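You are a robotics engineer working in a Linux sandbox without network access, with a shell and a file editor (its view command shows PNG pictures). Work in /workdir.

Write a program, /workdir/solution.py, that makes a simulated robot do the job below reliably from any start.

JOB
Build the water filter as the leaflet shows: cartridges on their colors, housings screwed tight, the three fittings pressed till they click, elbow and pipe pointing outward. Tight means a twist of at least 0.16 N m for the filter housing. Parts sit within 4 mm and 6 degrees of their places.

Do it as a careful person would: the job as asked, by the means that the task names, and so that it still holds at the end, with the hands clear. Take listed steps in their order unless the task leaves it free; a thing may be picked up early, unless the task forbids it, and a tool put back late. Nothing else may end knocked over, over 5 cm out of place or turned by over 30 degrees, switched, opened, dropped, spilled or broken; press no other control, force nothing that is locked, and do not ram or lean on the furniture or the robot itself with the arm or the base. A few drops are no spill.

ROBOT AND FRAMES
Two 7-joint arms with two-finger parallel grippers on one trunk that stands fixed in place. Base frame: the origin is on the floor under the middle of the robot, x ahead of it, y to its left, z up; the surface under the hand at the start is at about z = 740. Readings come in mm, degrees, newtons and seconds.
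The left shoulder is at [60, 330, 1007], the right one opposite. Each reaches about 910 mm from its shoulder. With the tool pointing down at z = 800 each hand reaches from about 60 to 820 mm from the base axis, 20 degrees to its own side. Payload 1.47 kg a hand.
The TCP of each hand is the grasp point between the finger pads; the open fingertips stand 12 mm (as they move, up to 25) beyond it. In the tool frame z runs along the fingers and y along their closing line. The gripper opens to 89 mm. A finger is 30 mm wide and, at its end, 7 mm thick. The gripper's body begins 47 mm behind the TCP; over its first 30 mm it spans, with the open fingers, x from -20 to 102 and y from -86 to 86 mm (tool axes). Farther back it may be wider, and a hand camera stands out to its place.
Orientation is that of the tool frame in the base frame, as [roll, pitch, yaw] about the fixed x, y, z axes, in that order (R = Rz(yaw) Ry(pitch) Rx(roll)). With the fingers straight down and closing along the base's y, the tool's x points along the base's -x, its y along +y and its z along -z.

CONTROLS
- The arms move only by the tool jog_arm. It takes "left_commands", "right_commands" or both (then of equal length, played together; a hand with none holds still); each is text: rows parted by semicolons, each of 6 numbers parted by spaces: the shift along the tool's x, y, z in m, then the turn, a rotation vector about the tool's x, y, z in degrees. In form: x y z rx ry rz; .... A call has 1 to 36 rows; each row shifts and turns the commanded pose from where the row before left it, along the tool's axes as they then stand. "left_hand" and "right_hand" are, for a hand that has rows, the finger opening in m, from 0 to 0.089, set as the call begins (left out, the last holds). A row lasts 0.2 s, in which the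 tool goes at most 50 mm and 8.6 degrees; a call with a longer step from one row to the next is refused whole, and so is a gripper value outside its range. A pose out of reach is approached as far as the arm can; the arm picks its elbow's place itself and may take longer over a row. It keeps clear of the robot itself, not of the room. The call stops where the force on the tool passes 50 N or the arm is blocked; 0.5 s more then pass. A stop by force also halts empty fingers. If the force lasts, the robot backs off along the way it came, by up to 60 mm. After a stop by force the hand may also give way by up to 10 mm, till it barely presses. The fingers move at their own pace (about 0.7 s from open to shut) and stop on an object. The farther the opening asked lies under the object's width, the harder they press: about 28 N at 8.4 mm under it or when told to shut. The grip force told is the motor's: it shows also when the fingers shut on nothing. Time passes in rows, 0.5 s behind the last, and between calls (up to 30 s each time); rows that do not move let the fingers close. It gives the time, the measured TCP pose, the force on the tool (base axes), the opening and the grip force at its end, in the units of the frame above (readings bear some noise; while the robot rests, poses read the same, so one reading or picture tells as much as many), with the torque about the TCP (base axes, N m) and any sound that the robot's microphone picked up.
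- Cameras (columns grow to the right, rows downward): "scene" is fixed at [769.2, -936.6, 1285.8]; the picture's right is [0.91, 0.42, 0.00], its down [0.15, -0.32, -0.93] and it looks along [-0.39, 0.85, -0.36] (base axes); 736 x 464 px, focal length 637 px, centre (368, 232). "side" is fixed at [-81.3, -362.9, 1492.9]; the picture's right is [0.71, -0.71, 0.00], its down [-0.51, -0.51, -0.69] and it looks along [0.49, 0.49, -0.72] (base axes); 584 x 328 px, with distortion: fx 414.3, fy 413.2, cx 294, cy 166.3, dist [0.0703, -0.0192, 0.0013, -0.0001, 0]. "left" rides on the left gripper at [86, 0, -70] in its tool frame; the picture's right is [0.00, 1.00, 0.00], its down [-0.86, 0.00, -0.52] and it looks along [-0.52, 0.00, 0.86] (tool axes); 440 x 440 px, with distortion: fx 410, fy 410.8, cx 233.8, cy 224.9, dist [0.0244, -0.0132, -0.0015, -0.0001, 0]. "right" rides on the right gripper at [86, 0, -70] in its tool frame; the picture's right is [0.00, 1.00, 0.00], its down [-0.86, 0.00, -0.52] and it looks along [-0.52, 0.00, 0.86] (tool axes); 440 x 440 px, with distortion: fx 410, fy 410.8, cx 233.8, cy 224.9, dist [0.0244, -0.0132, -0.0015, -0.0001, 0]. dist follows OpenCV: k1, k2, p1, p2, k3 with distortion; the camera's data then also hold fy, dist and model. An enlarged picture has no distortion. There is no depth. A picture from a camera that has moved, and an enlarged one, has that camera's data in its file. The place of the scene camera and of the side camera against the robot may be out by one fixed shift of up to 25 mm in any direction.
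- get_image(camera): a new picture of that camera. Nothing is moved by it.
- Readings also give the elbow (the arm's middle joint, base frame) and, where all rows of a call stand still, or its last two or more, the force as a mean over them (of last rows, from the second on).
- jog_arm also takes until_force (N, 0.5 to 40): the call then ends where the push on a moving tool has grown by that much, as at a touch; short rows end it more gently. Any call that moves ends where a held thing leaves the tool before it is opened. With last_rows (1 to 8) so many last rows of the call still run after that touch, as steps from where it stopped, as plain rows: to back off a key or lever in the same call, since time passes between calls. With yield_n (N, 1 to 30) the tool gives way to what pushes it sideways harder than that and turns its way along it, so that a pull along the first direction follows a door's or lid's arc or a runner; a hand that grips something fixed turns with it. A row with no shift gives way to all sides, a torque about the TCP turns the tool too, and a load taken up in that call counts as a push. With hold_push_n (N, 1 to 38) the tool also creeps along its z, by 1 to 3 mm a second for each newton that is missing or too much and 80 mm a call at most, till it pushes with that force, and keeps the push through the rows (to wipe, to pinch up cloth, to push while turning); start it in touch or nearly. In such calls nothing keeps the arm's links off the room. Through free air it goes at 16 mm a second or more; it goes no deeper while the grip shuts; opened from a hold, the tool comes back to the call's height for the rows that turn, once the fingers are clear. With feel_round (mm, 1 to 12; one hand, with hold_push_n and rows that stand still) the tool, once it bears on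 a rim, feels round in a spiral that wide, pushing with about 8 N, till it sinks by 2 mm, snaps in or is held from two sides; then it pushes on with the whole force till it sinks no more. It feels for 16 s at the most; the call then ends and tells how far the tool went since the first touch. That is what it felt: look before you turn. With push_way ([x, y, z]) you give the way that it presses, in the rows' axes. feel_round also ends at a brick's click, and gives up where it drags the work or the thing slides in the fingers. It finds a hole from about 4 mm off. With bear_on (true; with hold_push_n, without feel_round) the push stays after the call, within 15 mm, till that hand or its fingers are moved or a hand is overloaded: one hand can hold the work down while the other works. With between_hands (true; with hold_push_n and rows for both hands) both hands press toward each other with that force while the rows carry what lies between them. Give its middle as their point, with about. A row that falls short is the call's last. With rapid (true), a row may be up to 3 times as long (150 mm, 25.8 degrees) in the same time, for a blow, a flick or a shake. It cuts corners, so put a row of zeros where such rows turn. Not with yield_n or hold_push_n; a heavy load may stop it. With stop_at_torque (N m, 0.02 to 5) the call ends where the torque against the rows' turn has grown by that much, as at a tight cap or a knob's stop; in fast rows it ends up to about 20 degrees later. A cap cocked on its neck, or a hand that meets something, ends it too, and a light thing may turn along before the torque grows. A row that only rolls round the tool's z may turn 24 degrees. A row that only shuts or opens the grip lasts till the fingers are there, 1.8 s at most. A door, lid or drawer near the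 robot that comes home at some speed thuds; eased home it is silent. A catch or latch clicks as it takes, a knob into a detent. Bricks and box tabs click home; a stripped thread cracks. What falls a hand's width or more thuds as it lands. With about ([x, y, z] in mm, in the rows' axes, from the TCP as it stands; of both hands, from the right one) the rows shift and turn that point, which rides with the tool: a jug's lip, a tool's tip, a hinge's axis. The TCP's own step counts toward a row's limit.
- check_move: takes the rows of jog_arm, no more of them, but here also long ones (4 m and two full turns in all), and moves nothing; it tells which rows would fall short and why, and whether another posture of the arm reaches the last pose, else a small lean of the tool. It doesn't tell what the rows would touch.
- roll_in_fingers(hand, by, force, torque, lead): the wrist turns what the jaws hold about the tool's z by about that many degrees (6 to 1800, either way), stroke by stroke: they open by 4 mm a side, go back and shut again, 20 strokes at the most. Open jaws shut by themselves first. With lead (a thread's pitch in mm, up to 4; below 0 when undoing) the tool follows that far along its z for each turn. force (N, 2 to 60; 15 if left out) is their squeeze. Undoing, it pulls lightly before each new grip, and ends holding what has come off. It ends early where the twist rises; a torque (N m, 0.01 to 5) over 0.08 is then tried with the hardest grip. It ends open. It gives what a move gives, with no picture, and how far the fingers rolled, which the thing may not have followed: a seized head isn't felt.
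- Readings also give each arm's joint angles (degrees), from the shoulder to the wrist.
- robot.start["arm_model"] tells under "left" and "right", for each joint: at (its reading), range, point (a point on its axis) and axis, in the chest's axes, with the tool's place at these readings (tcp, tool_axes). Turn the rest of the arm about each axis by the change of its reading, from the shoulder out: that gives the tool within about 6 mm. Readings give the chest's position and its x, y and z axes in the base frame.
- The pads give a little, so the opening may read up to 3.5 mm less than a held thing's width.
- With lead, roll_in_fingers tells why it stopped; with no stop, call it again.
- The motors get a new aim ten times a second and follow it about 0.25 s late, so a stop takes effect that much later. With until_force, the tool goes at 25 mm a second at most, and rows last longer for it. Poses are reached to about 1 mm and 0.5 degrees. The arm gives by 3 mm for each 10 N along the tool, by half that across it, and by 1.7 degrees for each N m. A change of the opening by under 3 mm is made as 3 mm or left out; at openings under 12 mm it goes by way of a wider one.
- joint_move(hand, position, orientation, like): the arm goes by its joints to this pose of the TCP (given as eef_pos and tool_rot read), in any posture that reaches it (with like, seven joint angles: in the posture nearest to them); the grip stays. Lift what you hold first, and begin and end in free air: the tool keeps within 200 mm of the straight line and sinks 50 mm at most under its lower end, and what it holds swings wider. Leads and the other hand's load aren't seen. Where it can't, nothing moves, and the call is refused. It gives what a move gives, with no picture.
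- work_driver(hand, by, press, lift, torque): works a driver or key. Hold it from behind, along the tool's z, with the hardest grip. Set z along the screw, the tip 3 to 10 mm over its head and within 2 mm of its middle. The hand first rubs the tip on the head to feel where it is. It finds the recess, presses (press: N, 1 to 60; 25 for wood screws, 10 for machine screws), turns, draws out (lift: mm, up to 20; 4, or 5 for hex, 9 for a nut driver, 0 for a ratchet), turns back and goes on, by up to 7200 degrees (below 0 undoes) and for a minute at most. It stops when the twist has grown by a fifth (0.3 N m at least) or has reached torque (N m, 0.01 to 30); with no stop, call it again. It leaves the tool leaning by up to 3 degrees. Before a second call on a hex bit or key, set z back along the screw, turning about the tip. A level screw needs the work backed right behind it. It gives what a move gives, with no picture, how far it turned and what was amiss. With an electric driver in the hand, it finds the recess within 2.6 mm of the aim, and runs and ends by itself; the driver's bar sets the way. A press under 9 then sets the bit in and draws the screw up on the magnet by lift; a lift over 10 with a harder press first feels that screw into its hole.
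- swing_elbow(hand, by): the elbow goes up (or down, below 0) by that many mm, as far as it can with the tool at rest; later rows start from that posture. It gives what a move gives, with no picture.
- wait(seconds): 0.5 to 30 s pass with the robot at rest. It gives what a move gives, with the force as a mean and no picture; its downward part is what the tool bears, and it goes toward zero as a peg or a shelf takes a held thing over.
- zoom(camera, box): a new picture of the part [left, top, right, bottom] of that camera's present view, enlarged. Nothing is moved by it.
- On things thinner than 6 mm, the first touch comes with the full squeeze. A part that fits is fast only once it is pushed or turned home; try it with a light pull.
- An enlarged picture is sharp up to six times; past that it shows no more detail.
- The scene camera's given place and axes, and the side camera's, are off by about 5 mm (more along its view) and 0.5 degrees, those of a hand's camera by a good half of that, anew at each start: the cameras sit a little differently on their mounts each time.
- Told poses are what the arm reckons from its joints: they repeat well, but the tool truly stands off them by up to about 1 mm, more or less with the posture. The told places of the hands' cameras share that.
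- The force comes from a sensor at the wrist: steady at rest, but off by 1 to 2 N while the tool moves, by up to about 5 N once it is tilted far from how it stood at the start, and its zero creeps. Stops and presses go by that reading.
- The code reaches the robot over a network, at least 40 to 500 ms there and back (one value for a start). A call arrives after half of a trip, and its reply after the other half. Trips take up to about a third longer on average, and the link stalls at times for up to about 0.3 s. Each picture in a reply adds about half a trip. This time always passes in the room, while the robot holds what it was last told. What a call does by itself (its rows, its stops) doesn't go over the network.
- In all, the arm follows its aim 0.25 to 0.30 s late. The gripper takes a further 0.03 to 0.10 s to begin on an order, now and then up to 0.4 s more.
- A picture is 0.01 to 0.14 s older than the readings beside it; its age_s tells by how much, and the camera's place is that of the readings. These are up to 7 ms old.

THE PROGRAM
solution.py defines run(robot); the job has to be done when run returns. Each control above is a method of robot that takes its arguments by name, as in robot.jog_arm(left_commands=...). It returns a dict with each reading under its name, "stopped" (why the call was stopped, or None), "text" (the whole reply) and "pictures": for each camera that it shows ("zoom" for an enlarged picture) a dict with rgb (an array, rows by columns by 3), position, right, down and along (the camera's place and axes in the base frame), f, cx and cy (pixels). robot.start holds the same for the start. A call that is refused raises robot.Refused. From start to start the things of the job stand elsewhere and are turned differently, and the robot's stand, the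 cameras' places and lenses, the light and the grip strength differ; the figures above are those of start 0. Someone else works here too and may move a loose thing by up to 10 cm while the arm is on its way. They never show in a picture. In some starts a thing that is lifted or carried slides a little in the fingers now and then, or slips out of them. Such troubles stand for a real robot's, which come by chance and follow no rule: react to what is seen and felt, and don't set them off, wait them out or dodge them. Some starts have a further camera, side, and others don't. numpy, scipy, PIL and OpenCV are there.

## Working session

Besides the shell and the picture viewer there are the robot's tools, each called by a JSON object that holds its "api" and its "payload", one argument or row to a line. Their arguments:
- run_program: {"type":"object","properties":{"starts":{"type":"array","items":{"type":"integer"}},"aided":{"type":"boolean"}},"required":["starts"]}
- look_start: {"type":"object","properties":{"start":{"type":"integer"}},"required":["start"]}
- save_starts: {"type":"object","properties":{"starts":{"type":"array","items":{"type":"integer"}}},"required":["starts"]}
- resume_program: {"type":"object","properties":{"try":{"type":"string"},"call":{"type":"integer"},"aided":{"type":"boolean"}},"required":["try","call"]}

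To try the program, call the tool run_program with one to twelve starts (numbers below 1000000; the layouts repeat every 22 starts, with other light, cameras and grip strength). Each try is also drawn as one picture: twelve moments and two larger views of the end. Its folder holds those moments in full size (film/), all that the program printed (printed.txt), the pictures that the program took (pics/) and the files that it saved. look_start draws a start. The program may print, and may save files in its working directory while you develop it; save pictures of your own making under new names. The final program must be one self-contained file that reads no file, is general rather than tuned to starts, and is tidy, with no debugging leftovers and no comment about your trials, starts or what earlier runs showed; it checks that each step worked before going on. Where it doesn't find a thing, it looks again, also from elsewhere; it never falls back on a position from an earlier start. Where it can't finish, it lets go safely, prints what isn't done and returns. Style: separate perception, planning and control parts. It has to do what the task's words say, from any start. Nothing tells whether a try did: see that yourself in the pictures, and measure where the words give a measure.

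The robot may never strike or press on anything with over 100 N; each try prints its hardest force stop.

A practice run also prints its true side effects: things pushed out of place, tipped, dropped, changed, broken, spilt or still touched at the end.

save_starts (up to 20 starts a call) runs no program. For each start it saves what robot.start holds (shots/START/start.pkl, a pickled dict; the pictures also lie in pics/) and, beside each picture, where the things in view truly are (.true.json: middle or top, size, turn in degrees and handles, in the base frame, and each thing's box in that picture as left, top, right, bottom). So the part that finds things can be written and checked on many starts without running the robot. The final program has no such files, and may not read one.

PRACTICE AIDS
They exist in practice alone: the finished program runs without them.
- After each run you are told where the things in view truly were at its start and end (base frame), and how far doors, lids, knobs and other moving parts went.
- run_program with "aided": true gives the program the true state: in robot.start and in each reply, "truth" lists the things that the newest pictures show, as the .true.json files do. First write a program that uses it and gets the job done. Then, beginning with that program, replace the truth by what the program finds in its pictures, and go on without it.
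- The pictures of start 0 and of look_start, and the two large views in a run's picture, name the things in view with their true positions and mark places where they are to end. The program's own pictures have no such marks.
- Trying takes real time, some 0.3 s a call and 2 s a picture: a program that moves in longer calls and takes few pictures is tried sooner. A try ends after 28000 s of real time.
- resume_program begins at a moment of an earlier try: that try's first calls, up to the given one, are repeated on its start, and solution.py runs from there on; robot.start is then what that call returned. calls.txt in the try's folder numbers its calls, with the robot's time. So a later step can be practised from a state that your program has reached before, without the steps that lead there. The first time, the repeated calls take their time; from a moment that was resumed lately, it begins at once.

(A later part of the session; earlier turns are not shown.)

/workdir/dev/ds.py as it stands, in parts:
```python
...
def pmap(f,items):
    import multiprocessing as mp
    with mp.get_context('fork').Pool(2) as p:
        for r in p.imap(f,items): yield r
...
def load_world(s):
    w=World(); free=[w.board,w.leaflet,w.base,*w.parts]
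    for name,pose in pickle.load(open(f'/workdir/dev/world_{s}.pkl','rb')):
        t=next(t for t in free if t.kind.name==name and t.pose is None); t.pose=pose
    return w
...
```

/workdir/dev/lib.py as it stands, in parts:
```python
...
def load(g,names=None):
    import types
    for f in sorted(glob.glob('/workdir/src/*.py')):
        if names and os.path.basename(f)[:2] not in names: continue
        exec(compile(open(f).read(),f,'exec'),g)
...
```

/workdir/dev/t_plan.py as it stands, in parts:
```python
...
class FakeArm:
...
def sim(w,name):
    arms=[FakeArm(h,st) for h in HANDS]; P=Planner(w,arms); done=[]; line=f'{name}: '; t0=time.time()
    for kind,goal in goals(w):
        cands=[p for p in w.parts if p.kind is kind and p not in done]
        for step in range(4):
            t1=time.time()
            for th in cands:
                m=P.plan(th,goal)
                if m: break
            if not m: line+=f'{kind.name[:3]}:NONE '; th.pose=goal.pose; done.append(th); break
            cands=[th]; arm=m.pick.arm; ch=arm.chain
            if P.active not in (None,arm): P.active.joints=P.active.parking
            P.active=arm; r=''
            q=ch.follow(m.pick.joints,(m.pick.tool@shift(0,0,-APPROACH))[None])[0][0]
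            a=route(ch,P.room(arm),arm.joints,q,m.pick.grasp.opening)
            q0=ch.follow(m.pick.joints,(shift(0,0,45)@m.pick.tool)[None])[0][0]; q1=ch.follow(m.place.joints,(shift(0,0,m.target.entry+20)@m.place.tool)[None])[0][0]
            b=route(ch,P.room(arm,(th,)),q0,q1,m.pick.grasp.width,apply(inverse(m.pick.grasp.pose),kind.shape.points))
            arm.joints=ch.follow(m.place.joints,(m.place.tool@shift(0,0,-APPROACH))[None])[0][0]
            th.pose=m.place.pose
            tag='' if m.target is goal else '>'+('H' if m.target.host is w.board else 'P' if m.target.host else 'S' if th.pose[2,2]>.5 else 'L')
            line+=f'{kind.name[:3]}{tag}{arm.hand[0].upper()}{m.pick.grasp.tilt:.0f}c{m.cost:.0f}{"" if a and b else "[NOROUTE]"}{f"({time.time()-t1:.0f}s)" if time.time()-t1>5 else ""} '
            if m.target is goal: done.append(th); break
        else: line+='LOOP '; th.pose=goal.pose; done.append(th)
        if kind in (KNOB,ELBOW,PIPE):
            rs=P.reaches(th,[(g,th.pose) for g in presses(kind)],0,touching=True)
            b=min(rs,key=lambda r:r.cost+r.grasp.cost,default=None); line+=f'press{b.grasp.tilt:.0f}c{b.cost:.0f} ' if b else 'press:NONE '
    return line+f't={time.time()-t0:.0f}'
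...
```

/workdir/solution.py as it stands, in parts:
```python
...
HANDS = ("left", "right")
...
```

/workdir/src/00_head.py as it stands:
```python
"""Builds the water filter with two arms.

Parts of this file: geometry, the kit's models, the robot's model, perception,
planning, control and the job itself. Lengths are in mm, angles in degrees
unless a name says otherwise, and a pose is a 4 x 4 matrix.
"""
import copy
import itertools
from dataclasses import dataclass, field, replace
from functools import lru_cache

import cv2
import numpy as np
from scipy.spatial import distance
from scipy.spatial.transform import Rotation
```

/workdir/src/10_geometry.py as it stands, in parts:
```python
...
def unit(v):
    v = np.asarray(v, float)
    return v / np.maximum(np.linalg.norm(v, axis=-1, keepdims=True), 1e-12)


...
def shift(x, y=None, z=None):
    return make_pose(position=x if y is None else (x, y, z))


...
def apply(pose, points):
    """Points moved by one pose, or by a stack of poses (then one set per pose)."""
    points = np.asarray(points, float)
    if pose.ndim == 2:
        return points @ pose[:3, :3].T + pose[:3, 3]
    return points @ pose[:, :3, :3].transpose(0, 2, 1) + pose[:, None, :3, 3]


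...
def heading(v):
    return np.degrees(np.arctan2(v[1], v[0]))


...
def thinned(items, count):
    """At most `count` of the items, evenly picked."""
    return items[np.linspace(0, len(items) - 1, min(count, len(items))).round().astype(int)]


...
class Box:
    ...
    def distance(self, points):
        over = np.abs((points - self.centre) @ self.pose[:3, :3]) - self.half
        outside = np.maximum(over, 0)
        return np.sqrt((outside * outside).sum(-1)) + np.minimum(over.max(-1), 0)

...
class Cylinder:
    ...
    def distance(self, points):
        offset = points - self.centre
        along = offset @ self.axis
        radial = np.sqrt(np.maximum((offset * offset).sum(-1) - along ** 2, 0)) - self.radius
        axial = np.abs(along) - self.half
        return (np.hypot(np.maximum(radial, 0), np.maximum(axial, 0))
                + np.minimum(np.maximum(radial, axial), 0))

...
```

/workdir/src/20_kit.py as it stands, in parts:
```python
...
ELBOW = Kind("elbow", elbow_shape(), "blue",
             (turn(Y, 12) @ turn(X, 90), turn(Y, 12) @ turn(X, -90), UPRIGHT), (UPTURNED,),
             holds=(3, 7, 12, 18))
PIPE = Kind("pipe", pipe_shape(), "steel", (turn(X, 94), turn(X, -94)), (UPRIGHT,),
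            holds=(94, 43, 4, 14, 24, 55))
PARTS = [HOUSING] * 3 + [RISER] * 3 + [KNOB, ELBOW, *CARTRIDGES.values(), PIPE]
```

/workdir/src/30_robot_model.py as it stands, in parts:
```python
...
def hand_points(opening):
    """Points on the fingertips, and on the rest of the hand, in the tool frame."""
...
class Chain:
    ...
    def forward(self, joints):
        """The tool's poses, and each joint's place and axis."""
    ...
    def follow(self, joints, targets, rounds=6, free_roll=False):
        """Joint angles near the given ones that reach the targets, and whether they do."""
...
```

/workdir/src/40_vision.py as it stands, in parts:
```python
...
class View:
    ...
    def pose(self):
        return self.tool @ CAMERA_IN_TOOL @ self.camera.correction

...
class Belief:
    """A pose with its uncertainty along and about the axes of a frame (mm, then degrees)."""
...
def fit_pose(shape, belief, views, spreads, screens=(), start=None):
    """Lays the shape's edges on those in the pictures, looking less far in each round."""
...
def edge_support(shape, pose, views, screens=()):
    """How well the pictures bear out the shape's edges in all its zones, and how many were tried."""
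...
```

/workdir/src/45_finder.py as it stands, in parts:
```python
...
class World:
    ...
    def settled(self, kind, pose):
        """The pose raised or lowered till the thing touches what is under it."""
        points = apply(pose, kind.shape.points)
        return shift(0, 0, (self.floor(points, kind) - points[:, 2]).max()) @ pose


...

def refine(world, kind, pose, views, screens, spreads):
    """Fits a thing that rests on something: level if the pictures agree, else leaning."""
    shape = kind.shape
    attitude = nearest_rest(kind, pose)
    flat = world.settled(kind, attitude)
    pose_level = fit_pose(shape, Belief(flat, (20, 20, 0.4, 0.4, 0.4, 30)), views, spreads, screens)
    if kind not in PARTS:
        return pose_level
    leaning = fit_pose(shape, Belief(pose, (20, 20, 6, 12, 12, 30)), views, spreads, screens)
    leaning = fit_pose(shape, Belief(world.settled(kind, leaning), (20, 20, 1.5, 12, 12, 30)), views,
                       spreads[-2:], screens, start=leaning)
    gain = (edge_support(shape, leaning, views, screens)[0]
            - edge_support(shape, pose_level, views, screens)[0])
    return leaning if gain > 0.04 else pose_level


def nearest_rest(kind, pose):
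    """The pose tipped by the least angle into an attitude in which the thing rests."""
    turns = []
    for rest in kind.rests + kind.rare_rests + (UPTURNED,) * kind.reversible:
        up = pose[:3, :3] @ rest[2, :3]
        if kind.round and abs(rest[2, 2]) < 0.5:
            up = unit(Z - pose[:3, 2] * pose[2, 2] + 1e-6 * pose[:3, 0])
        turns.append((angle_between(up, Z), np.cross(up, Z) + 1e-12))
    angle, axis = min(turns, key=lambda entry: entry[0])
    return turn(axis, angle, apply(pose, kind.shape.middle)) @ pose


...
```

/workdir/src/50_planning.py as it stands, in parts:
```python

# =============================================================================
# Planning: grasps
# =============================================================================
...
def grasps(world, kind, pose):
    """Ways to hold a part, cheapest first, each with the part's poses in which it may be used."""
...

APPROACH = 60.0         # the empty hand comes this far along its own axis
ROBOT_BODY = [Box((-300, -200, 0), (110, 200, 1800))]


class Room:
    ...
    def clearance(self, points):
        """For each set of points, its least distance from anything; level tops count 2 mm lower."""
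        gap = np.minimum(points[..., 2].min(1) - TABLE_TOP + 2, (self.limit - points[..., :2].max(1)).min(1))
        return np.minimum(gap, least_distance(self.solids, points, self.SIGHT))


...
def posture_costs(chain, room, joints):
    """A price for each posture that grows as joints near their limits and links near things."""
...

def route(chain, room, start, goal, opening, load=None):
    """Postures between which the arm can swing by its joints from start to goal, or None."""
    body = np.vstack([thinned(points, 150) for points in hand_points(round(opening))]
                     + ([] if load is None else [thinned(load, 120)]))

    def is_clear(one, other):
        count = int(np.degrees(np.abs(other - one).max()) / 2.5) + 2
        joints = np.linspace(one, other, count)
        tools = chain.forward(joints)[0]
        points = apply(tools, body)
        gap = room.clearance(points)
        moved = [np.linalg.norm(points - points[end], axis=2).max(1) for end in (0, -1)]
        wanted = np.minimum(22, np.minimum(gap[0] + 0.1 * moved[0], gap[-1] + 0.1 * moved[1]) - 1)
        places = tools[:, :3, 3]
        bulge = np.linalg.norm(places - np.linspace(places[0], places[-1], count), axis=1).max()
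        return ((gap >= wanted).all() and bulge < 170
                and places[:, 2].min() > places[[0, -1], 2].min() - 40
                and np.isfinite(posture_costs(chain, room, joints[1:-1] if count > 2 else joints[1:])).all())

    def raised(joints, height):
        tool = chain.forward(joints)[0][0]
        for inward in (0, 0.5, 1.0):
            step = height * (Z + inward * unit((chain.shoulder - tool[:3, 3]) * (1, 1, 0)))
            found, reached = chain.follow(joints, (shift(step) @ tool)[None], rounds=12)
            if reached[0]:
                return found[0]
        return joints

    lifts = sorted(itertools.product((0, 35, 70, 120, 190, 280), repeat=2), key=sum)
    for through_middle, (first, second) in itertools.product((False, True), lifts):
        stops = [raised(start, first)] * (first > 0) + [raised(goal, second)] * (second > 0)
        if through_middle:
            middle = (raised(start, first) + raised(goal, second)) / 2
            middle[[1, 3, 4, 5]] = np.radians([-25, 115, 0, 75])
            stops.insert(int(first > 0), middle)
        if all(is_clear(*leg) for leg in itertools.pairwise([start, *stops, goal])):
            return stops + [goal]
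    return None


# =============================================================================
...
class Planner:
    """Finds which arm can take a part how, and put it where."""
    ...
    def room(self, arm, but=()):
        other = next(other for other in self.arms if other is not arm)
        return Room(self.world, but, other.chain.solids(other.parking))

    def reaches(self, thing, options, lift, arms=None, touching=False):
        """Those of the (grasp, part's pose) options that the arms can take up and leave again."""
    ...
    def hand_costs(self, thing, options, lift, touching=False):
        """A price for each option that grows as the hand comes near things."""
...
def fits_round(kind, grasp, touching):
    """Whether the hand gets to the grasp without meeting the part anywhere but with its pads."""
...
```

View /workdir/start0/pics/000_scene.png

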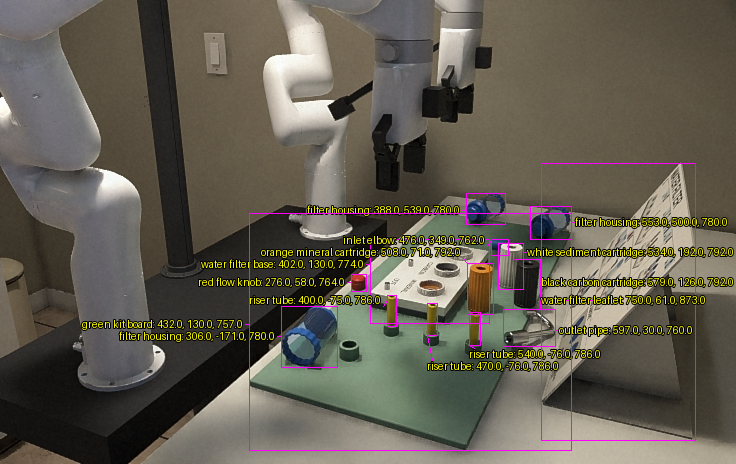

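```bash
cd /workdir && ls runs view | head -100; ls runs/009_start44 runs/007* ; cat runs/007*/calls.txt | head -30; cat runs/007*/printed.txt | head -70
```

```text
runs:
003_start0
004_start0
005_start0
006_start7
007_start7
008_start22
008_start23
008_start24
008_start25
009_start44
009_start45
009_start47
009_start48
009_start49
009_start50
009_start52
009_start53
009_start54
009_start56
009_start57
009_start58

view:
a.png
b.png
scenes0.png
scenes1.png
runs/007_start7:
calls.txt
film
film.png
pics
printed.txt
shots.pkl
solution.py

runs/009_start44:
calls.txt
film
film.png
pics
printed.txt
shots.pkl
solution.py
1 2.3 s joint_move
2 6.9 s joint_move
3 8.3 s wait
4 8.6 s get_image
5 11.8 s joint_move
6 13.2 s wait
7 13.4 s get_image
8 16.4 s joint_move
9 17.6 s wait
10 18.0 s get_image
11 24.5 s joint_move
12 25.8 s wait
13 26.1 s get_image
14 29.6 s joint_move
15 30.9 s jog_arm
16 32.3 s wait
17 32.6 s get_image
18 34.0 s jog_arm
19 35.8 s jog_arm
20 37.0 s jog_arm
21 39.0 s jog_arm
22 40.4 s wait
23 40.7 s get_image
24 42.4 s joint_move
25 43.9 s jog_arm
26 45.1 s wait
27 45.4 s get_image
28 46.8 s jog_arm
29 47.9 s jog_arm
30 49.0 s jog_arm
cal [448.5  58.5 782.4] -89.94249882097371 [-1.6 -3.8 -1. ] [0.02, -0.04, 0.07]
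seen [ 448.2 -146.1  752. ]
at: t=37.0 p=[ 448.2 -146.1  824.4] F=[-0.1 -0.1  0.1] M=[0.0, -0.01, 0.0] o=13.9 g=27.7 {}
lifted: t=40.4 p=[ 448.4 -146.1  955.5] F=[-0.1 -0.1  0.4] M=[0.01, -0.02, 0.0] o=13.9 g=28.0 
inhand [ 0.1 -0.2 72.4] [-0.1  0.1 72.3] [-0.008, 0.004, -1.0] (0.7409008509198493, 99)
base [447.6  58.7 782.3]
  aim 2.0 got [-0.6  0.4  2.2] [-0.3 -0.1  0.2] 
  aim 0.0 got [ 0.2 -0.2 -0.4] [-0.5  0.1  0.1] 
  aim -2.0 got [ 0.1 -0.1 -1.6] [-0.5  0.   0. ] 
  aim -4.0 got [ 0.1  0.2 -4.4] [ 0.2  0.  -0.1] 
  aim -6.0 got [-0.1  0.2 -5.6] [0. 0. 0.] 
  aim -8.0 got [ 0.1  0.2 -8.8] [-0.4  0.2  0. ] 
  aim -10.0 got [ 0.   0.1 -9.7] [-0.2 -0.3  0. ] 
  aim -12.0 got [ -0.1   0.1 -11.9] [-0.5  0.6  0.2] 
  aim -14.0 got [  0.1   0.  -14.1] [-0.3  0.3  0.2] 
  aim -16.0 got [  0.3   0.1 -14.1] [-1.3 -0.8  4.1] 
  aim -18.0 got [  0.9   0.4 -14.2] [-3.4 -0.7 10.5] 
  aim -20.0 got [  0.8   0.6 -14.2] [-5.3 -3.1 18.5] 
zero row: t=60.4 p=[474.6 -28.6 840.5] F=[-5.1 -3.1 18.4] M=[-0.16, 0.15, -0.01] o=13.9 g=28.0 {}
zero row: t=61.6 p=[474.6 -28.5 840.5] F=[-5.1 -3.  18.3] M=[-0.15, 0.14, -0.02] o=13.9 g=28.3 {}
seen [582.4  90.1 751.9]
at: t=75.8 p=[582.2  90.5 825.7] F=[-0.2  0.   0.2] M=[-0.01, -0.03, 0.01] o=39.3 g=27.5 {}
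lifted: t=79.3 p=[582.1  89.8 955.9] F=[-0.2 -0.2 -0.9] M=[0.03, -0.03, 0.01] o=39.3 g=27.5 
inhand [ 0.3  0.2 73.8] [-0.9  0.3 74.9] [0.003, -0.001, -1.0] (0.887404164955711, 114)
base [448.   58.7 782.3]
cart: t=90.1 p=[474.8 -29.6 857.5] F=[-0.3 -0.1  0.7] M=[-0.02, -0.02, 0.01] o=39.3 g=27.5 {'stopped': "stopped in row 14 (right hand): the force on the tool changed by as much as was asked; the commanded pose now lies on the row's line, as far along as the tool got", 'stopped in row 14 (right hand)': "the force on the tool changed by as much as was asked; the commanded pose now lies on the row's line, as far along as the tool got"}
[-0.2 -0.6  0.3]
bout the tool's z of: [140.0, -220.0]
chest position: [-0.0, 0.0, 1006.9]
chest axes: [[1.0, 0.0, 0.0], [0.0, 1.0, 0.0], [0.0, 0.0, 1.0]]
stopped in row 14 (right hand): the force on the tool changed by as much as was asked; the commanded pose now lies on the row's line, as far along as the tool got
seen [ 591.  -296.2  751.9]
at: t=103.4 p=[ 591.  -295.4  784.1] F=[-1.5  0.1  2.6] M=[-0.06, -0.02, 0.0] o=27.5 g=27.7 {}
lifted: t=106.7 p=[ 590.  -296.5  913. ] F=[-0.2 -0.3  0. ] M=[0.04, -0.03, 0.0] o=27.5 g=27.5 
inhand [-0.1  0.8 32.2] [-1.8  0.3 34.3] [-0.001, -0.002, -1.0] (0.8960744516548098, 108)
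base [448.9  58.  782.3]
  aim 14.5 got [-0.1 -0.3 13.5] [-0.5  0.2  0. ] 
  aim 13.0 got [ 0.  -0.3 13.5] [-0.4  0.2  0.3] 
  aim 11.5 got [ 0.3  1.  11.3] [-0.1  0.2  0. ] 
  aim 10.0 got [ 0.2  0.7 11.3] [0.1 1.8 1.5] 
  aim 8.5 got [ 0.1  0.6 11.1] [-0.1  1.9  5.9] 
  aim 7.0 got [1.5 1.3 6.3] [3.7 7.2 2.1] 
  aim 5.5 got [1.3 1.2 5.8] [4.4 7.3 2.3] 
  aim 4.0 got [1.2 0.8 5.7] [7.1 9.6 2.9] 
  aim 2.5 got [1.2 1.1 4.3] [ 8.  10.5  4.7] 
  aim 1.0 got [1.1 1.  3.3] [ 9.  12.5  5.6] 
  aim -0.5 got [0.3 0.9 0.7] [10.  13.3  6.8] 
  aim -2.0 got [0.4 0.8 0.6] [10.6 13.4 10.2] 
  aim -3.5 got [0.6 0.8 0.3] [ 8.7 11.9 16.7] 
  aim -5.0 got [ 0.5  1.1 -1.2] [ 7.7 11.9 22.8] {'heard': 'snap'}
  aim -6.5 got [-0.6  1.2 -6.3] [ 7.2 12.3 22.8] 
  aim -8.0 got [-0.6  1.1 -6.3] [ 6.5 13.7 24.2] 
  aim -9.5 got [-0.9  0.9 -6.7] [ 4.  14.  28.4] 
  aim -11.0 got [-1.   0.9 -7.1] [-0.3 10.8 37.3] 
pull: t=135.5 p=[399.1  58.5 809.5] F=[ 3.9 15.9 25.9] M=[0.17, -0.3, 0.03] o=27.5 g=28.4 
```

```bash
cd /workdir && cat > dev/t_route.py <<'EOF'
import os,sys; sys.argv=sys.argv[:]
src=open('/workdir/dev/t_plan.py').read().split("if __name__")[0]
exec(src)
_route=route
def route(chain,room,start,goal,opening,load=None):
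    r=_route(chain,room,start,goal,opening,load)
    if r is None:
        body = np.vstack([thinned(points, 150) for points in hand_points(round(opening))]+([] if load is None else [thinned(load,120)]))
        js=np.linspace(start,goal,12); tools=chain.forward(js)[0]
        print('NOROUTE load',load is not None,np.degrees(start),np.degrees(goal)); print(' gap',room.clearance(apply(tools,body))); print(' pc',posture_costs(chain,room,js)); print(' z',tools[:,2,3], tools[0,:3,3],tools[-1,:3,3])
    return r
for l in pmap(one,[44,45]): print(l)
EOF
python3 dev/t_route.py
```

```text
NOROUTE load False [  22.7   37.7  -50.7  162.8  145.2  113.7 -161.9] [-12.   -2.6  -2.1 128.9  17.5  47.3 -70.3]
 gap [ 23.2   0.6  -1.3  -2.4 -20.6  -8.7  -4.1   2.8  -0.1  14.8   6.6  45. ]
 pc [1.8 1.8 inf inf inf 1.9 0.8 0.  0.  0.  0.  0. ]
 z [837.5 824.5 819.9 820.2 822.1 823.5 824.3 826.5 834.  851.2 882.3 930.3] [471.5 410.  837.5] [523.4 406.1 930.3]
NOROUTE load False [ 88.1 -25.9 -40.4 138.8  -5.4  52.5 -50.8] [ 29.5  46.9  23.9  90.2  47.6  12.6 -82.8]
 gap [45.  45.  45.  45.  45.  45.  45.  45.  45.  45.  33.2 24.8]
 pc [0.  0.8 1.6 inf inf inf inf inf inf inf 1.1 0. ]
 z [970.2 984.6 991.7 990.8 982.2 966.9 946.5 922.8 897.9 873.2 849.7 827.8] [316.2  23.5 970.2] [ 537.8 -228.4  827.8]
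NOROUTE load False [-25.6 -41.8  -0.  126.9  -0.   94.9  -0.6] [ -4.1  12.8  -1.2 113.1  16.5  60.4  60.7]
 gap [45.  45.  45.  45.  45.  45.  45.  45.  45.  45.  45.  26.2]
 pc [inf 1.6 0.9 0.3 0.  0.  0.  0.  0.  0.  0.  0. ]
 z [1120.  1110.  1097.9 1083.6 1067.2 1048.6 1027.9 1005.2  980.5  953.8  925.3  895. ] [ 290. -440. 1120.] [ 554.2 -325.8  895. ]
NOROUTE load False [-25.6 -41.7   0.  126.9   0.   94.8  -0.6] [  4.1  25.2  51.1 110.2 -23.7  55.6 -66.9]
 gap [45.  45.  45.  45.  45.  45.  45.  45.  45.  45.  45.  32.9]
 pc [inf 1.7 1.1 0.6 0.3 0.5 0.6 0.5 0.1 0.  0.  0. ]
 z [1120.  1106.8 1090.2 1070.1 1046.7 1020.7  992.9  964.6  937.2  912.4  891.8  877. ] [ 290.  440. 1120.] [401.6 -74.1 877. ]
NOROUTE load False [  28.2   -7.1   -0.   130.6    0.4   56.4 -107.6] [  -6.3   32.8   76.5  137.6   75.6  -16.5 -106.5]
 gap [23.   6.2 13.2 21.4 34.8 31.8 36.4 20.1  8.6  4.3 11.7 25.2]
 pc [0.7 1.2 1.6 1.8 1.7 1.4 1.1 0.7 0.2 0.  0.  0.2]
 z [933.6 911.8 891.6 873.6 858.3 846.1 836.9 830.6 827.1 826.4 828.6 833.6] [431.1 130.3 933.6] [ 300.5 -111.9  833.6]
NOROUTE load False [-25.6 -41.7   0.  126.9   0.   94.8  -0.6] [ -4.9  51.4  -0.   67.4   3.  106.1   3.7]
 gap [45. 45. 45. 45. 45. 45. 45. 45. 45. 45. 45. 45.]
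 pc [inf 1.3 0.3 0.  0.  0.  0.  0.  0.  0.  0.  0. ]
 z [1120.  1117.4 1109.8 1097.1 1079.1 1055.8 1027.4  994.2  956.6  915.2  870.6  823.5] [ 290.  440. 1120.] [538.5 357.9 823.5]
44: risL0c2[NOROUTE] risL0c2 risL0c2 whiL0c0 blaL0c1 oraL15c2 hou>SL38c1 houL0c1 hou>SL45c1 houL0c2 hou>SL52c2[NOROUTE] houR0c2 knoR15c6(6s) press20c1 elb>SL45c4[NOROUTE] elbL15c3 press0c1 pip>LL90c5(6s) pip>HL60c5 pipR30c3 press40c4 t=37
45: risR30c3 risR15c2 risR15c2 whiL30c3 blaL15c2 oraL0c1 hou>SL90c4 houL15c3[NOROUTE] hou>SL45c1[NOROUTE] houR15c3[NOROUTE] hou>SL60c2 houL0c2 knoL15c2 press20c0 elb>SL38c2 elbL15c2 press20c0 pip>HR52c4 pipR0c2 press40c0 t=31
```

```bash
cd /workdir && for d in runs/003* runs/004* runs/005* runs/006*; do ls $d/pics | grep -i zoom | head -2; done; f=$(ls runs/00[3-6]*/pics/*zoom*.json | head -1); cat $f; python3 -c "
import glob;from PIL import Image
print({Image.open(f).size for f in glob.glob('/workdir/runs/00*/pics/*zoom*.png')})
import pickle; s=pickle.load(open('/workdir/shots/0/start.pkl','rb')); print(s.keys()); print(s['text'][:1500]); print({k:v for k,v in s['pictures']['left'].items() if k!='rgb'}); print(s['arm_model']['left']['range'])
for k in range(0,40,3):
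  s=pickle.load(open(f'/workdir/shots/{k}/start.pkl','rb')); print(k,s['left_eef_pos'],s['left_tool_rot'],s['right_eef_pos'],s['right_tool_rot'],s['chest position'],s['pictures']['left']['f'],s['pictures']['left']['rgb'].shape)
"; cat shots/0/pics/000_scene.true.json | head -c 1500
```

```text
004_zoom.json
004_zoom.png
005_zoom.json
005_zoom.png
005_zoom.json
005_zoom.png
006_zoom.json
006_zoom.png
{"position": [352.8, 61.0, 1086.3], "right": [-0.0012, 1.0, 0.0], "down": [0.5583, 0.0007, 0.8296], "along": [0.8296, 0.001, -0.5583], "f": 825.0, "cx": 467.3, "cy": 448.5, "age_s": 0.028}{(440, 440), (736, 464)}
dict_keys(['stopped', 'text', 'time_s', 'left_eef_pos', 'left_tool_rot', 'left_contact_force', 'left_torque', 'left_opening', 'left_gripper_force', 'left_joint angles', 'left_elbow', 'right_eef_pos', 'right_tool_rot', 'right_contact_force', 'right_torque', 'right_opening', 'right_gripper_force', 'right_joint angles', 'right_elbow', 'chest position', 'chest axes', 'pictures', 'arm_model'])
time_s: 0.0
left_eef_pos: [403.4, 226.8, 1072.9]
left_tool_rot: [-180.0, 0.0, -179.9]
left_contact_force: [0.0, 0.0, 0.0]
left_torque: [0.0, 0.0, 0.0]
left_opening: 89.0
left_gripper_force: 0.0
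left_joint angles: [36.5, -24.4, -15.7, 122.3, -6.5, 81.4, -156.8]
left_elbow: [8.1, 386.1, 1295.2]
right_eef_pos: [440.6, -143.3, 1050.0]
right_tool_rot: [180.0, 0.1, 180.0]
right_contact_force: [0.0, 0.0, 0.0]
right_torque: [0.0, 0.0, 0.0]
right_opening: 89.0
right_gripper_force: 0.2
right_joint angles: [83.3, -18.0, -49.6, 114.6, -14.0, 77.6, -141.8]
right_elbow: [93.1, -393.0, 1296.1]
chest position: [0.3, -0.2, 1007.0]
chest axes: [[1.0, 0.0004, 0.0], [-0.0004, 1.0, 0.0], [0.0, 0.0, 1.0]]
{'position': array([ 318. ,  226.1, 1144.1]), 'right': array([-1.6e-03,  1.0e+00, -2.0e-04]), 'down': array([0.8567, 0.0015, 0.5157]), 'along': array([ 5.157e-01,  7.000e-04, -8.567e-01]), 'f': 410.0, 'cx': 233.8, 'cy': 224.9, 'fy': 410.8, 'dist': array([ 0.0244, -0.0132, -0.0015, -0.0001,  0.    ]), 'model': 'radial', 'age_s': 0.031}
[[-175.0, 175.0], [-116.0, 118.0], [-175.0, 175.0], [-3.0, 181.0], [-175.0, 175.0], [-95.0, 178.0], [-175.0, 175.0]]
0 [403.4, 226.8, 1072.9] [-180.0, 0.0, -179.9] [440.6, -143.3, 1050.0] [180.0, 0.1, 180.0] [0.3, -0.2, 1007.0] 410.0 (440, 440, 3)
3 [370.4, 125.8, 1085.3] [-180.0, -0.1, -180.0] [438.7, -147.0, 1001.9] [180.0, -0.1, -179.9] [0.1, -0.0, 1007.1] 410.0 (440, 440, 3)
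6 [380.9, 91.0, 1074.1] [180.0, 0.0, -179.9] [427.3, -319.9, 1067.2] [179.9, 0.0, -180.0] [0.2, 0.2, 1007.0] 410.0 (440, 440, 3)
9 [486.5, 123.4, 1055.7] [180.0, 0.0, -180.0] [433.3, -268.3, 1001.0] [-179.9, -0.1, -179.9] [0.0, 0.0, 1007.0] 410.0 (440, 440, 3)
12 [390.7, 31.7, 1092.9] [180.0, 0.0, -179.9] [401.7, -371.1, 1111.6] [180.0, 0.1, 180.0] [-0.0, 0.1, 1007.1] 410.0 (440, 440, 3)
15 [443.5, 131.6, 1015.8] [-180.0, 0.0, 180.0] [413.1, -208.2, 1019.5] [180.0, 0.0, 180.0] [-0.0, 0.0, 1007.3] 410.0 (440, 440, 3)
18 [370.7, 126.2, 1073.3] [179.9, 0.0, -180.0] [442.3, -137.3, 1058.5] [-180.0, 0.1, -180.0] [0.1, -0.0, 1007.0] 410.0 (440, 440, 3)
21 [449.1, 109.2, 1043.7] [-179.9, 0.0, 179.8] [446.5, -315.8, 1030.7] [-180.0, 0.0, -180.0] [0.1, -0.1, 1007.1] 410.0 (440, 440, 3)
24 [454.9, 85.3, 1002.1] [-180.0, 0.0, -179.9] [484.1, -352.0, 1004.5] [-179.9, 0.1, -179.9] [0.1, -0.0, 1006.9] 410.0 (440, 440, 3)
27 [367.5, 135.8, 1102.4] [180.0, 0.0, 180.0] [406.0, -222.4, 1037.1] [180.0, 0.1, 180.0] [-0.1, 0.0, 1006.9] 410.0 (440, 440, 3)
30 [377.0, 268.9, 1095.2] [180.0, 0.0, -179.9] [459.1, -61.1, 1018.4] [180.0, 0.1, -180.0] [-0.1, -0.1, 1007.1] 410.0 (440, 440, 3)
33 [458.9, 61.1, 1020.9] [-180.0, 0.1, -180.0] [420.7, -329.4, 1039.3] [-179.9, 0.0, -180.0] [-0.2, -0.0, 1006.7] 410.0 (440, 440, 3)
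36 [425.8, 180.9, 1033.6] [-180.0, 0.0, -180.0] [414.4, -206.2, 1061.5] [-180.0, 0.0, -180.0] [-0.1, -0.1, 1007.0] 410.0 (440, 440, 3)
39 [443.4, 132.6, 1018.3] [-180.0, 0.0, -180.0] [438.3, -148.7, 1011.0] [-180.0, 0.0, -179.9] [-0.0, -0.1, 1007.0] 410.0 (440, 440, 3)
{"time_s": 0.0, "things": [{"name": "water filter base", "centre": [402.0, 130.0, 774.0], "size": [280.0, 140.0, 45.0], "yaw": -90.0, "tilt": 0, "foot_top_z": [752.0, 797.0], "box": [370, 239, 489, 323]}, {"name": "riser tube", "centre": [540.0, -76.0, 786.0], "size": [14.0, 14.0, 68.0], "yaw": -90.0, "tilt": 0, "foot_top_z": [752.0, 820.0], "box": [469, 312, 480, 345]}, {"name": "white sediment cartridge", "centre": [534.0, 192.0, 792.0], "size": [40.0, 38.0, 80.0], "yaw": -167.0, "tilt": 0, "foot_top_z": [752.0, 832.0], "box": [498, 243, 523, 289]}, {"name": "riser tube", "centre": [470.0, -76.0, 786.0], "size": [14.0, 14.0, 68.0], "yaw": -90.0, "tilt": 0, "foot_top_z": [752.0, 820.0], "box": [427, 303, 437, 335]}, {"name": "black carbon cartridge", "centre": [579.0, 126.0, 792.0], "size": [40.0, 38.0, 80.0], "yaw": -176.0, "tilt": 0, "foot_top_z": [752.0, 832.0], "box": [513, 259, 540, 309]}, {"name": "riser tube", "centre": [400.0, -75.0, 786.0], "size": [14.0, 14.0, 68.0], "yaw": -90.0, "tilt": 0, "foot_top_z": [752.0, 820.0], "box": [387, 295, 396, 326]}, {"name": "orange mineral cartridge", "centre": [508.0, 71.0, 792.0], "size": [40.0, 38.0, 80.0], "yaw": -15.0, "tilt": 0, "foot_top_z": [752.0, 832.0], "box": [467, 263, 493, 314]}, {"name": "filter housing", "centre": [553.0, 500.0, 780.0], "size": [58.0, 57.0, 110.0], "yaw": -16.0, "tilt": 90, "foot_top_z": [752.0, 809.0], "box": [530, 206, 571, 239]}, {"name": "filter housing", "centre": [388.0, 539.0, 780.0], "size
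```

View /workdir/runs/007_start7/film.png

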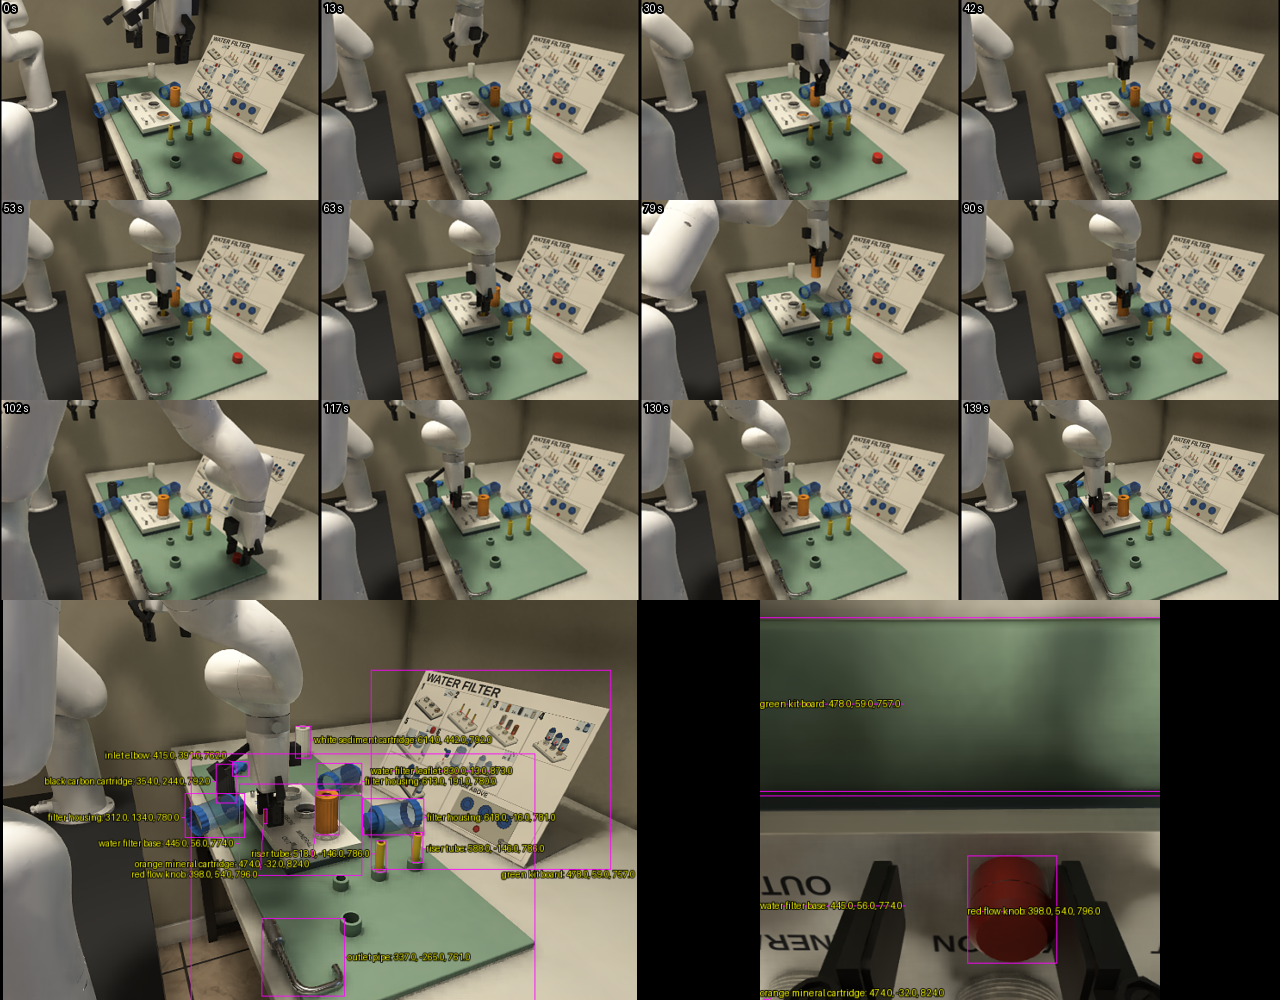

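```bash
cd /workdir && python3 - <<'EOF'
import re
p='src/50_planning.py'; s=open(p).read()
s=s.replace('ROBOT_BODY = [Box((-300, -200, 0), (110, 200, 1800))]',
 'ROBOT_BODY = [Box((-135, -45, 0), (-45, 45, 1500)), Box((-200, -120, 1450), (100, 120, 1900))]')
a=s.index('def route('); b=s.index('# =============================================================================\n# Planning: moving a part')
s=s[:a]+'''def route(chain, room, start, goal, opening, load=None):
    """Postures between which the arm can swing by its joints from start to goal, or None."""
    body = np.vstack([thinned(points, 150) for points in hand_points(round(opening))]
                     + ([] if load is None else [thinned(load, 120)]))
    stops = np.vstack([start, goal, waypoints(chain, start), waypoints(chain, goal)])
    ends = np.isfinite(posture_costs(chain, room, stops))
    tools = chain.forward(stops)[0]
    lengths = (distance.cdist(stops, stops, "chebyshev") + 0.3
               + distance.cdist(tools[:, :3, 3], tools[:, :3, 3]) / 300)

    def is_clear(one, other):
        count = int(np.degrees(np.abs(stops[other] - stops[one]).max()) / 2.5) + 3
        joints = np.linspace(stops[one], stops[other], count)
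        poses = chain.forward(joints)[0]
        places, points = poses[:, :3, 3], apply(poses, body)
        bulge = np.linalg.norm(places - np.linspace(places[0], places[-1], count), axis=1).max()
        if bulge > 170 or places[:, 2].min() < places[[0, -1], 2].min() - 40:
            return False
        gap, wanted = room.clearance(points), np.full(count, ROUTE_GAP)
        for end, stop in ((0, one), (-1, other)):
            if stop < 2:
                moved = np.linalg.norm(points - points[end], axis=2).max(1)
                wanted = np.minimum(wanted, gap[end] - 1 + 0.1 * moved)
        safe = np.isfinite(posture_costs(chain, room, joints))
        return (gap >= wanted).all() and safe[0 if ends[one] else count // 3:].all()

    frontier, before = [(0.0, 0.0, 0, None)], {}
    while frontier and 1 not in before:
        _, length, stop, parent = heapq.heappop(frontier)
        if stop not in before and (parent is None or is_clear(parent, stop)):
            before[stop] = parent
            for other in np.flatnonzero(ends):
                total = length + lengths[stop, other]
                heapq.heappush(frontier, (total + lengths[other, 1] * (other != 1), total, other, stop))
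    if 1 not in before:
        return None
    path = [1]
    while before[path[0]]:
        path.insert(0, before[path[0]])
    return stops[path]


def waypoints(chain, joints):
    """Postures above this one, and plain ones with the fingers down, by which to leave it."""
    tool = chain.forward(joints)[0][0]
    inward = unit((chain.shoulder - tool[:3, 3]) * (1, 1, 0))
    raised = np.array([shift(height * (Z + lean * inward)) @ tool
                       for height, lean in ((35, 0), (70, 0), (120, 0), (190, 0), (70, 0.7), (150, 0.7), (260, 0.5))])
    found, reached = chain.follow(np.tile(joints, (len(raised), 1)), raised, rounds=12)
    plain = np.tile(np.radians([0, -15, 0, 115, 0, 80, 0]), (2, 1))
    plain[:, 0] = np.arctan2(-inward[1], -inward[0]) * chain.axes[0, 2]
    plain[:, 6] = joints[6]
    plain[1, 1:6] = (plain[1, 1:6] + found[-1, 1:6]) / 2
    plain[1, 0] = (plain[1, 0] + found[-1, 0]) / 2
    return np.vstack([found[reached], plain])


'''+s[b:]
s=s.replace("APPROACH = 60.0         # the empty hand comes this far along its own axis\n",
"APPROACH = 60.0         # the empty hand comes this far along its own axis\nROUTE_GAP = 22.0        # kept between a travelling hand and everything else\n")
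open(p,'w').write(s)
p='src/00_head.py'; s=open(p).read(); s=s.replace('import copy\n','import copy\nimport heapq\n'); open(p,'w').write(s)
EOF
sed -i 's/\[NOROUTE\]/[NOROUTE]/; s/"" if a and b else/"" if a is not None and b is not None else/' dev/t_plan.py
python3 dev/t_route.py
```

```text
44: risL0c1 risL0c0 risL0c0 whiL0c0 blaL0c0 oraL0c0 hou>SL45c1 houL0c1 hou>SL45c1 houL0c1 hou>SL52c1 houL0c1 knoL15c2 press20c0 elb>SL45c3 elbL15c3 press0c1 pip>PL90c6 pipL0c1 press40c0 t=16
45: risR0c1 risR0c0 risR0c0 whiL0c1 blaL0c0 oraL0c0 hou>SL90c4 houL0c1 hou>SL45c1 houR0c2 hou>SL60c2 houL0c1 knoL15c2 press20c0 elb>SL38c2 elbL15c2 press0c0 pip>HL90c4 pipL0c0 press40c0 t=16
```

```bash
cd /workdir && python3 dev/t_plan.py 2>&1 | cut -c1-260
```

```text
44: risL0c1 risL0c0 risL0c0 whiL0c0 blaL0c0 oraL0c0 hou>SL45c1 houL0c1 hou>SL45c1 houL0c1 hou>SL52c1 houL0c1 knoL15c2 press20c0 elb>SL45c3 elbL15c3 press0c1 pip>PL90c6 pipL0c1 press40c0 t=16
45: risR0c1 risR0c0 risR0c0 whiL0c1 blaL0c0 oraL0c0 hou>SL90c4 houL0c1 hou>SL45c1 houR0c2 hou>SL60c2 houL0c1 knoL15c2 press20c0 elb>SL38c2 elbL15c2 press0c0 pip>HL90c4 pipL0c0 press40c0 t=16
47: risR0c1 risR0c0 risR0c0 whiL0c1 blaL0c0 oraL0c0 hou>SR45c1 houL0c2 hou>SR60c2 houR15c1 hou>SL70c2 houL0c1 knoR15c2 press20c0 elb:NONE press0c0 pip>HR90c5 pipR0c0 press40c0 t=13
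48: risL15c2 risL0c0 risL0c0 whiL0c0 blaL0c0 oraL0c0 hou>SL90c7 houL0c1 hou>SL60c1 houL0c1 hou>SR60c2 houL0c2 knoL15c2 press20c0 elb>SL45c2 elbL15c2 press0c0 pip:NONE press40c0 t=13
49: risR0c1 risR0c0 risR0c0 whiL0c1 blaL0c0 oraL0c0 hou>SL52c1 houL0c1 hou>SL52c1 houL0c1 hou>SL45c1 houR0c2 knoR15c2 press20c0 elb>SR45c3 elbL15c3 press0c0 pip>PR52c5 pipR0c1 press40c0 t=16
50: risR0c1 risR0c0 risR0c0 whiL0c1 blaL0c0 oraL0c0 hou>SR70c2 houR0c1 hou>SL70c3 houL0c1 hou>SL90c3 houL0c1 knoR15c3 press20c0 elb>SL70c6 elbL15c2 press0c0 pip:NONE press40c0 t=15
52: risL0c1 risL0c0 risL0c0 whiL0c0 blaL0c0 oraL52c2 hou>SL45c1 houL0c1 hou>SL90c4 houL0c1 hou>SL70c2 houL0c1 knoL15c2 press20c0 elb:NONE press0c1 pip>LL90c2 pip>HL60c4 pipL0c0 press40c0 t=17
53: risR0c1 risR0c0 risR0c0 whiR0c0 blaR0c0 oraL0c1 hou>SL52c2 houL0c1 hou>SR60c4 houR0c1 hou>LL90c4 hou>SL45c0 houL0c1 knoL15c2 press20c0 elb>SL38c2 elbL15c2 press0c1 pip:NONE press40c0 t=16
54: risR0c1 risR0c0 risR0c0 whiL0c1 blaL0c0 oraL0c0 hou>SL52c1 houL0c1 hou>SR52c4 houL0c2 hou>SR60c2 houR0c1 knoR15c3 press20c0 elb>SR38c3 elbL15c3 press0c0 pip>PL45c4 pipL0c0 press40c0 t=20
56: risR0c1 risR0c0 risR0c0 whiL0c1 blaL0c0 oraL0c0 hou>SL45c1 houL0c1 hou>SL52c1 houL0c1 hou>SL60c2 houL0c1 knoL15c2 press20c0 elb>LL90c2 elb>SL45c3 elbL15c2 press0c1 pip:NONE press40c0 t=19
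57: risR0c1 risR0c0 risR0c0 whiL52c3 blaL0c0 oraL0c0 hou>SL45c1 houR0c2 hou>SR45c1 houR0c1 hou>SL60c2 houL0c1 knoR15c2 press20c0 elb:NONE press0c0 pip>HR70c4 pipR0c0 press40c0 t=18
58: risR0c1 risR0c0 risR0c0 whiL52c3 blaL0c0 oraL0c0 hou>SL52c1 houL0c1 hou>SL70c2 houL0c1 hou>SL45c0 houR0c2 knoR15c2 press20c0 elb>SR45c3 elbR15c2 press0c0 pip>PL90c7 pipL0c1 press40c0 t=20
24: risR0c1 risR0c0 risR0c0 whiR0c0 blaR0c0 oraR0c0 hou>SL45c1 houL0c1 hou>SL45c0 houL0c1 hou>SR90c3 houR0c1 knoR15c2 press20c0 elb:NONE press0c0 pip>PR52c3 pipR0c1 press40c0 t=15
```

```bash
cd /workdir && cat > dev/t_none.py <<'EOF'
src=open('/workdir/dev/t_plan.py').read().split("if __name__")[0]
exec(src)
for s,kind in ((47,ELBOW),(52,ELBOW),(57,ELBOW),(24,ELBOW),(48,PIPE),(50,PIPE),(53,PIPE),(56,PIPE),(44,ELBOW),(44,PIPE),(45,PIPE)):
    w=load_world(s); th=next(p for p in w.parts if p.kind is kind)
    w.parts=[p for p in w.parts if p.kind in (PIPE,kind)]
    arms=[FakeArm(h,st) for h in HANDS]; P=Planner(w,arms)
    gs=grasps(w,kind,th.pose); opts=[(g,p) for g,ps in gs for p in ps]
    hc=P.hand_costs(th,opts,45) if opts else np.array([])
    fr=[fits_round(kind,g,False) for g,_ in opts]
    rs=P.reaches(th,opts,45) if opts else []
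    print(s,kind.name,th.pose[:3,3],'up',th.pose[2,:3].round(2).tolist(),'zhead',round(heading(th.pose[:3,2])),'n',len(gs),'fits',sum(fr),'hand',np.isfinite(hc).sum(),'reach',len(rs), sorted({(round(r.grasp.tilt),round(r.grasp.pose[2,3]),round(r.grasp.width)) for r in rs}))
EOF
python3 dev/t_none.py
```

```text
47 elbow [712.7 393.1 763.6] up [-0.21, -0.98, 0.0] zhead -39 n 56 fits 56 hand 0 reach 0 []
52 elbow [449.1 526.5 763.8] up [-0.21, -0.98, -0.0] zhead -179 n 56 fits 56 hand 0 reach 0 []
57 elbow [601.4 211.8 759.3] up [0.05, -1.0, 0.04] zhead -28 n 84 fits 84 hand 22 reach 16 [(90, 19, 47), (90, 23, 47), (90, 28, 47), (90, 34, 47)]
24 elbow [309.3 212.5 753.2] up [-0.26, -0.96, -0.02] zhead 147 n 32 fits 32 hand 12 reach 0 []
48 pipe [ 735.7 -321.8  765. ] up [-0.0, 1.0, -0.07] zhead 86 n 116 fits 112 hand 0 reach 0 []
50 pipe [ 453.8 -433.3  765.2] up [0.0, 1.0, -0.07] zhead 92 n 116 fits 114 hand 0 reach 0 []
53 pipe [ 688.2 -240.4  765.1] up [-0.0, 1.0, -0.07] zhead -103 n 120 fits 118 hand 0 reach 0 []
56 pipe [ 563.1 -336.7  765.4] up [-0.0, 1.0, -0.07] zhead -179 n 120 fits 118 hand 0 reach 0 []
44 elbow [460.8 357.2 764. ] up [-0.21, -0.98, -0.0] zhead 9 n 56 fits 56 hand 48 reach 44 [(38, 31, 47), (38, 35, 47), (45, 31, 47), (45, 35, 47), (52, 30, 47), (60, 28, 47), (70, 26, 47), (70, 30, 47), (90, 19, 47), (90, 23, 47), (90, 28, 47), (90, 34, 47)]
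44 pipe [591.  -40.2 764.2] up [0.0, 1.0, -0.07] zhead 59 n 116 fits 112 hand 4 reach 8 [(90, 40, 22)]
45 pipe [ 441.7 -262.8  764.9] up [0.0, 1.0, -0.07] zhead 30 n 116 fits 114 hand 90 reach 102 [(38, 34, 22), (38, 44, 22), (45, 33, 22), (45, 43, 22), (45, 72, 10), (52, 32, 22), (52, 42, 22), (52, 71, 10), (52, 83, 10), (60, 30, 22), (60, 40, 22), (60, 69, 10), (60, 81, 10), (70, 28, 22), (70, 38, 22), (70, 67, 10), (70, 79, 10), (90, 20, 22), (90, 30, 22), (90, 40, 22), (90, 59, 10), (90, 71, 10), (90, 110, 65)]
```

```bash
cd /workdir && python3 - <<'EOF'
p='src/45_finder.py'; s=open(p).read()
old=s[s.index('def refine('):s.index('def nearest_rest(')]
new='''def refine(world, kind, pose, views, screens, spreads):
    """Fits a thing that rests on something: level if the pictures agree, else leaning."""
    shape = kind.shape
    flat = world.settled(kind, nearest_rest(kind, pose))
    if kind not in PARTS:
        return fit_pose(shape, Belief(flat, (20, 20, 0.001, 0.001, 0.001, 30)), views, spreads, screens)
    flat = fit_pose(shape, Belief(flat, (20, 20, 0.2, 0.3, 0.3, 30)), views, spreads, screens)
    leaning = fit_pose(shape, Belief(pose, (20, 20, 6, 12, 12, 30)), views, spreads, screens)
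    leaning = fit_pose(shape, Belief(world.settled(kind, leaning), (20, 20, 1.0, 12, 12, 30)), views,
                       spreads[-2:], screens, start=leaning)
    gain = edge_support(shape, leaning, views, screens)[0] - edge_support(shape, flat, views, screens)[0]
    return leaning if gain > 0.04 else flat


'''
s=s.replace(old,new); open(p,'w').write(s)
EOF
timeout 560 python3 dev/t_det.py 2>&1 | cut -c1-250
```

```text
multiprocessing.pool.RemoteTraceback: 
"""
Traceback (most recent call last):
  File "/workdir/dev/t_det.py", line 22, in one
    k.rare_rests=[]; r,pose=detect(w,Thing(k),vs,S); line+='' if r<.3 else f'{k.name[:3]} {r:.2f}{apply(pose,k.shape.middle).round()} '
                            ~~~~~~^^^^^^^^^^^^^^^^^
  File "/workdir/src/45_finder.py", line 236, in detect
    pose = refine(world, kind, pose, views, screens, (1.5 * search.step, 3, 2, 1.2, 1))
  File "/workdir/src/45_finder.py", line 205, in refine
    flat = world.settled(kind, nearest_rest(kind, pose))
                               ~~~~~~~~~~~~^^^^^^^^^^^^
  File "/workdir/src/45_finder.py", line 219, in nearest_rest
    for rest in kind.rests + kind.rare_rests + (UPTURNED,) * kind.reversible:
                ~~~~~~~~~~~^~~~~~~~~~~~~~~~~
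TypeError: can only concatenate tuple (not "list") to tuple
"""

The above exception was the direct cause of the following exception:

Traceback (most recent call last):
  File "/workdir/dev/t_det.py", line 26, in <module>
    for l in pmap(one,sel): print(l,flush=True)
             ~~~~^^^^^^^^^
  File "<string>", line 41, in pmap
TypeError: can only concatenate tuple (not "list") to tuple
```

```bash
cd /workdir && sed -i 's/k.rare_rests=\[\]/k.rare_rests=()/' dev/t_det.py && (nohup sh -c 'python3 dev/t_det.py > /tmp/det.txt 2>&1; python3 dev/t_plan.py > /tmp/plan.txt 2>&1' >/dev/null 2>&1 &) ; grep -h "" runs/006_start7/printed.txt | tail -5; python3 - <<'EOF'
import re
print(open('/workdir/runs/007_start7/printed.txt').read()[:10])
EOF
```

```text
cal [448.5
```

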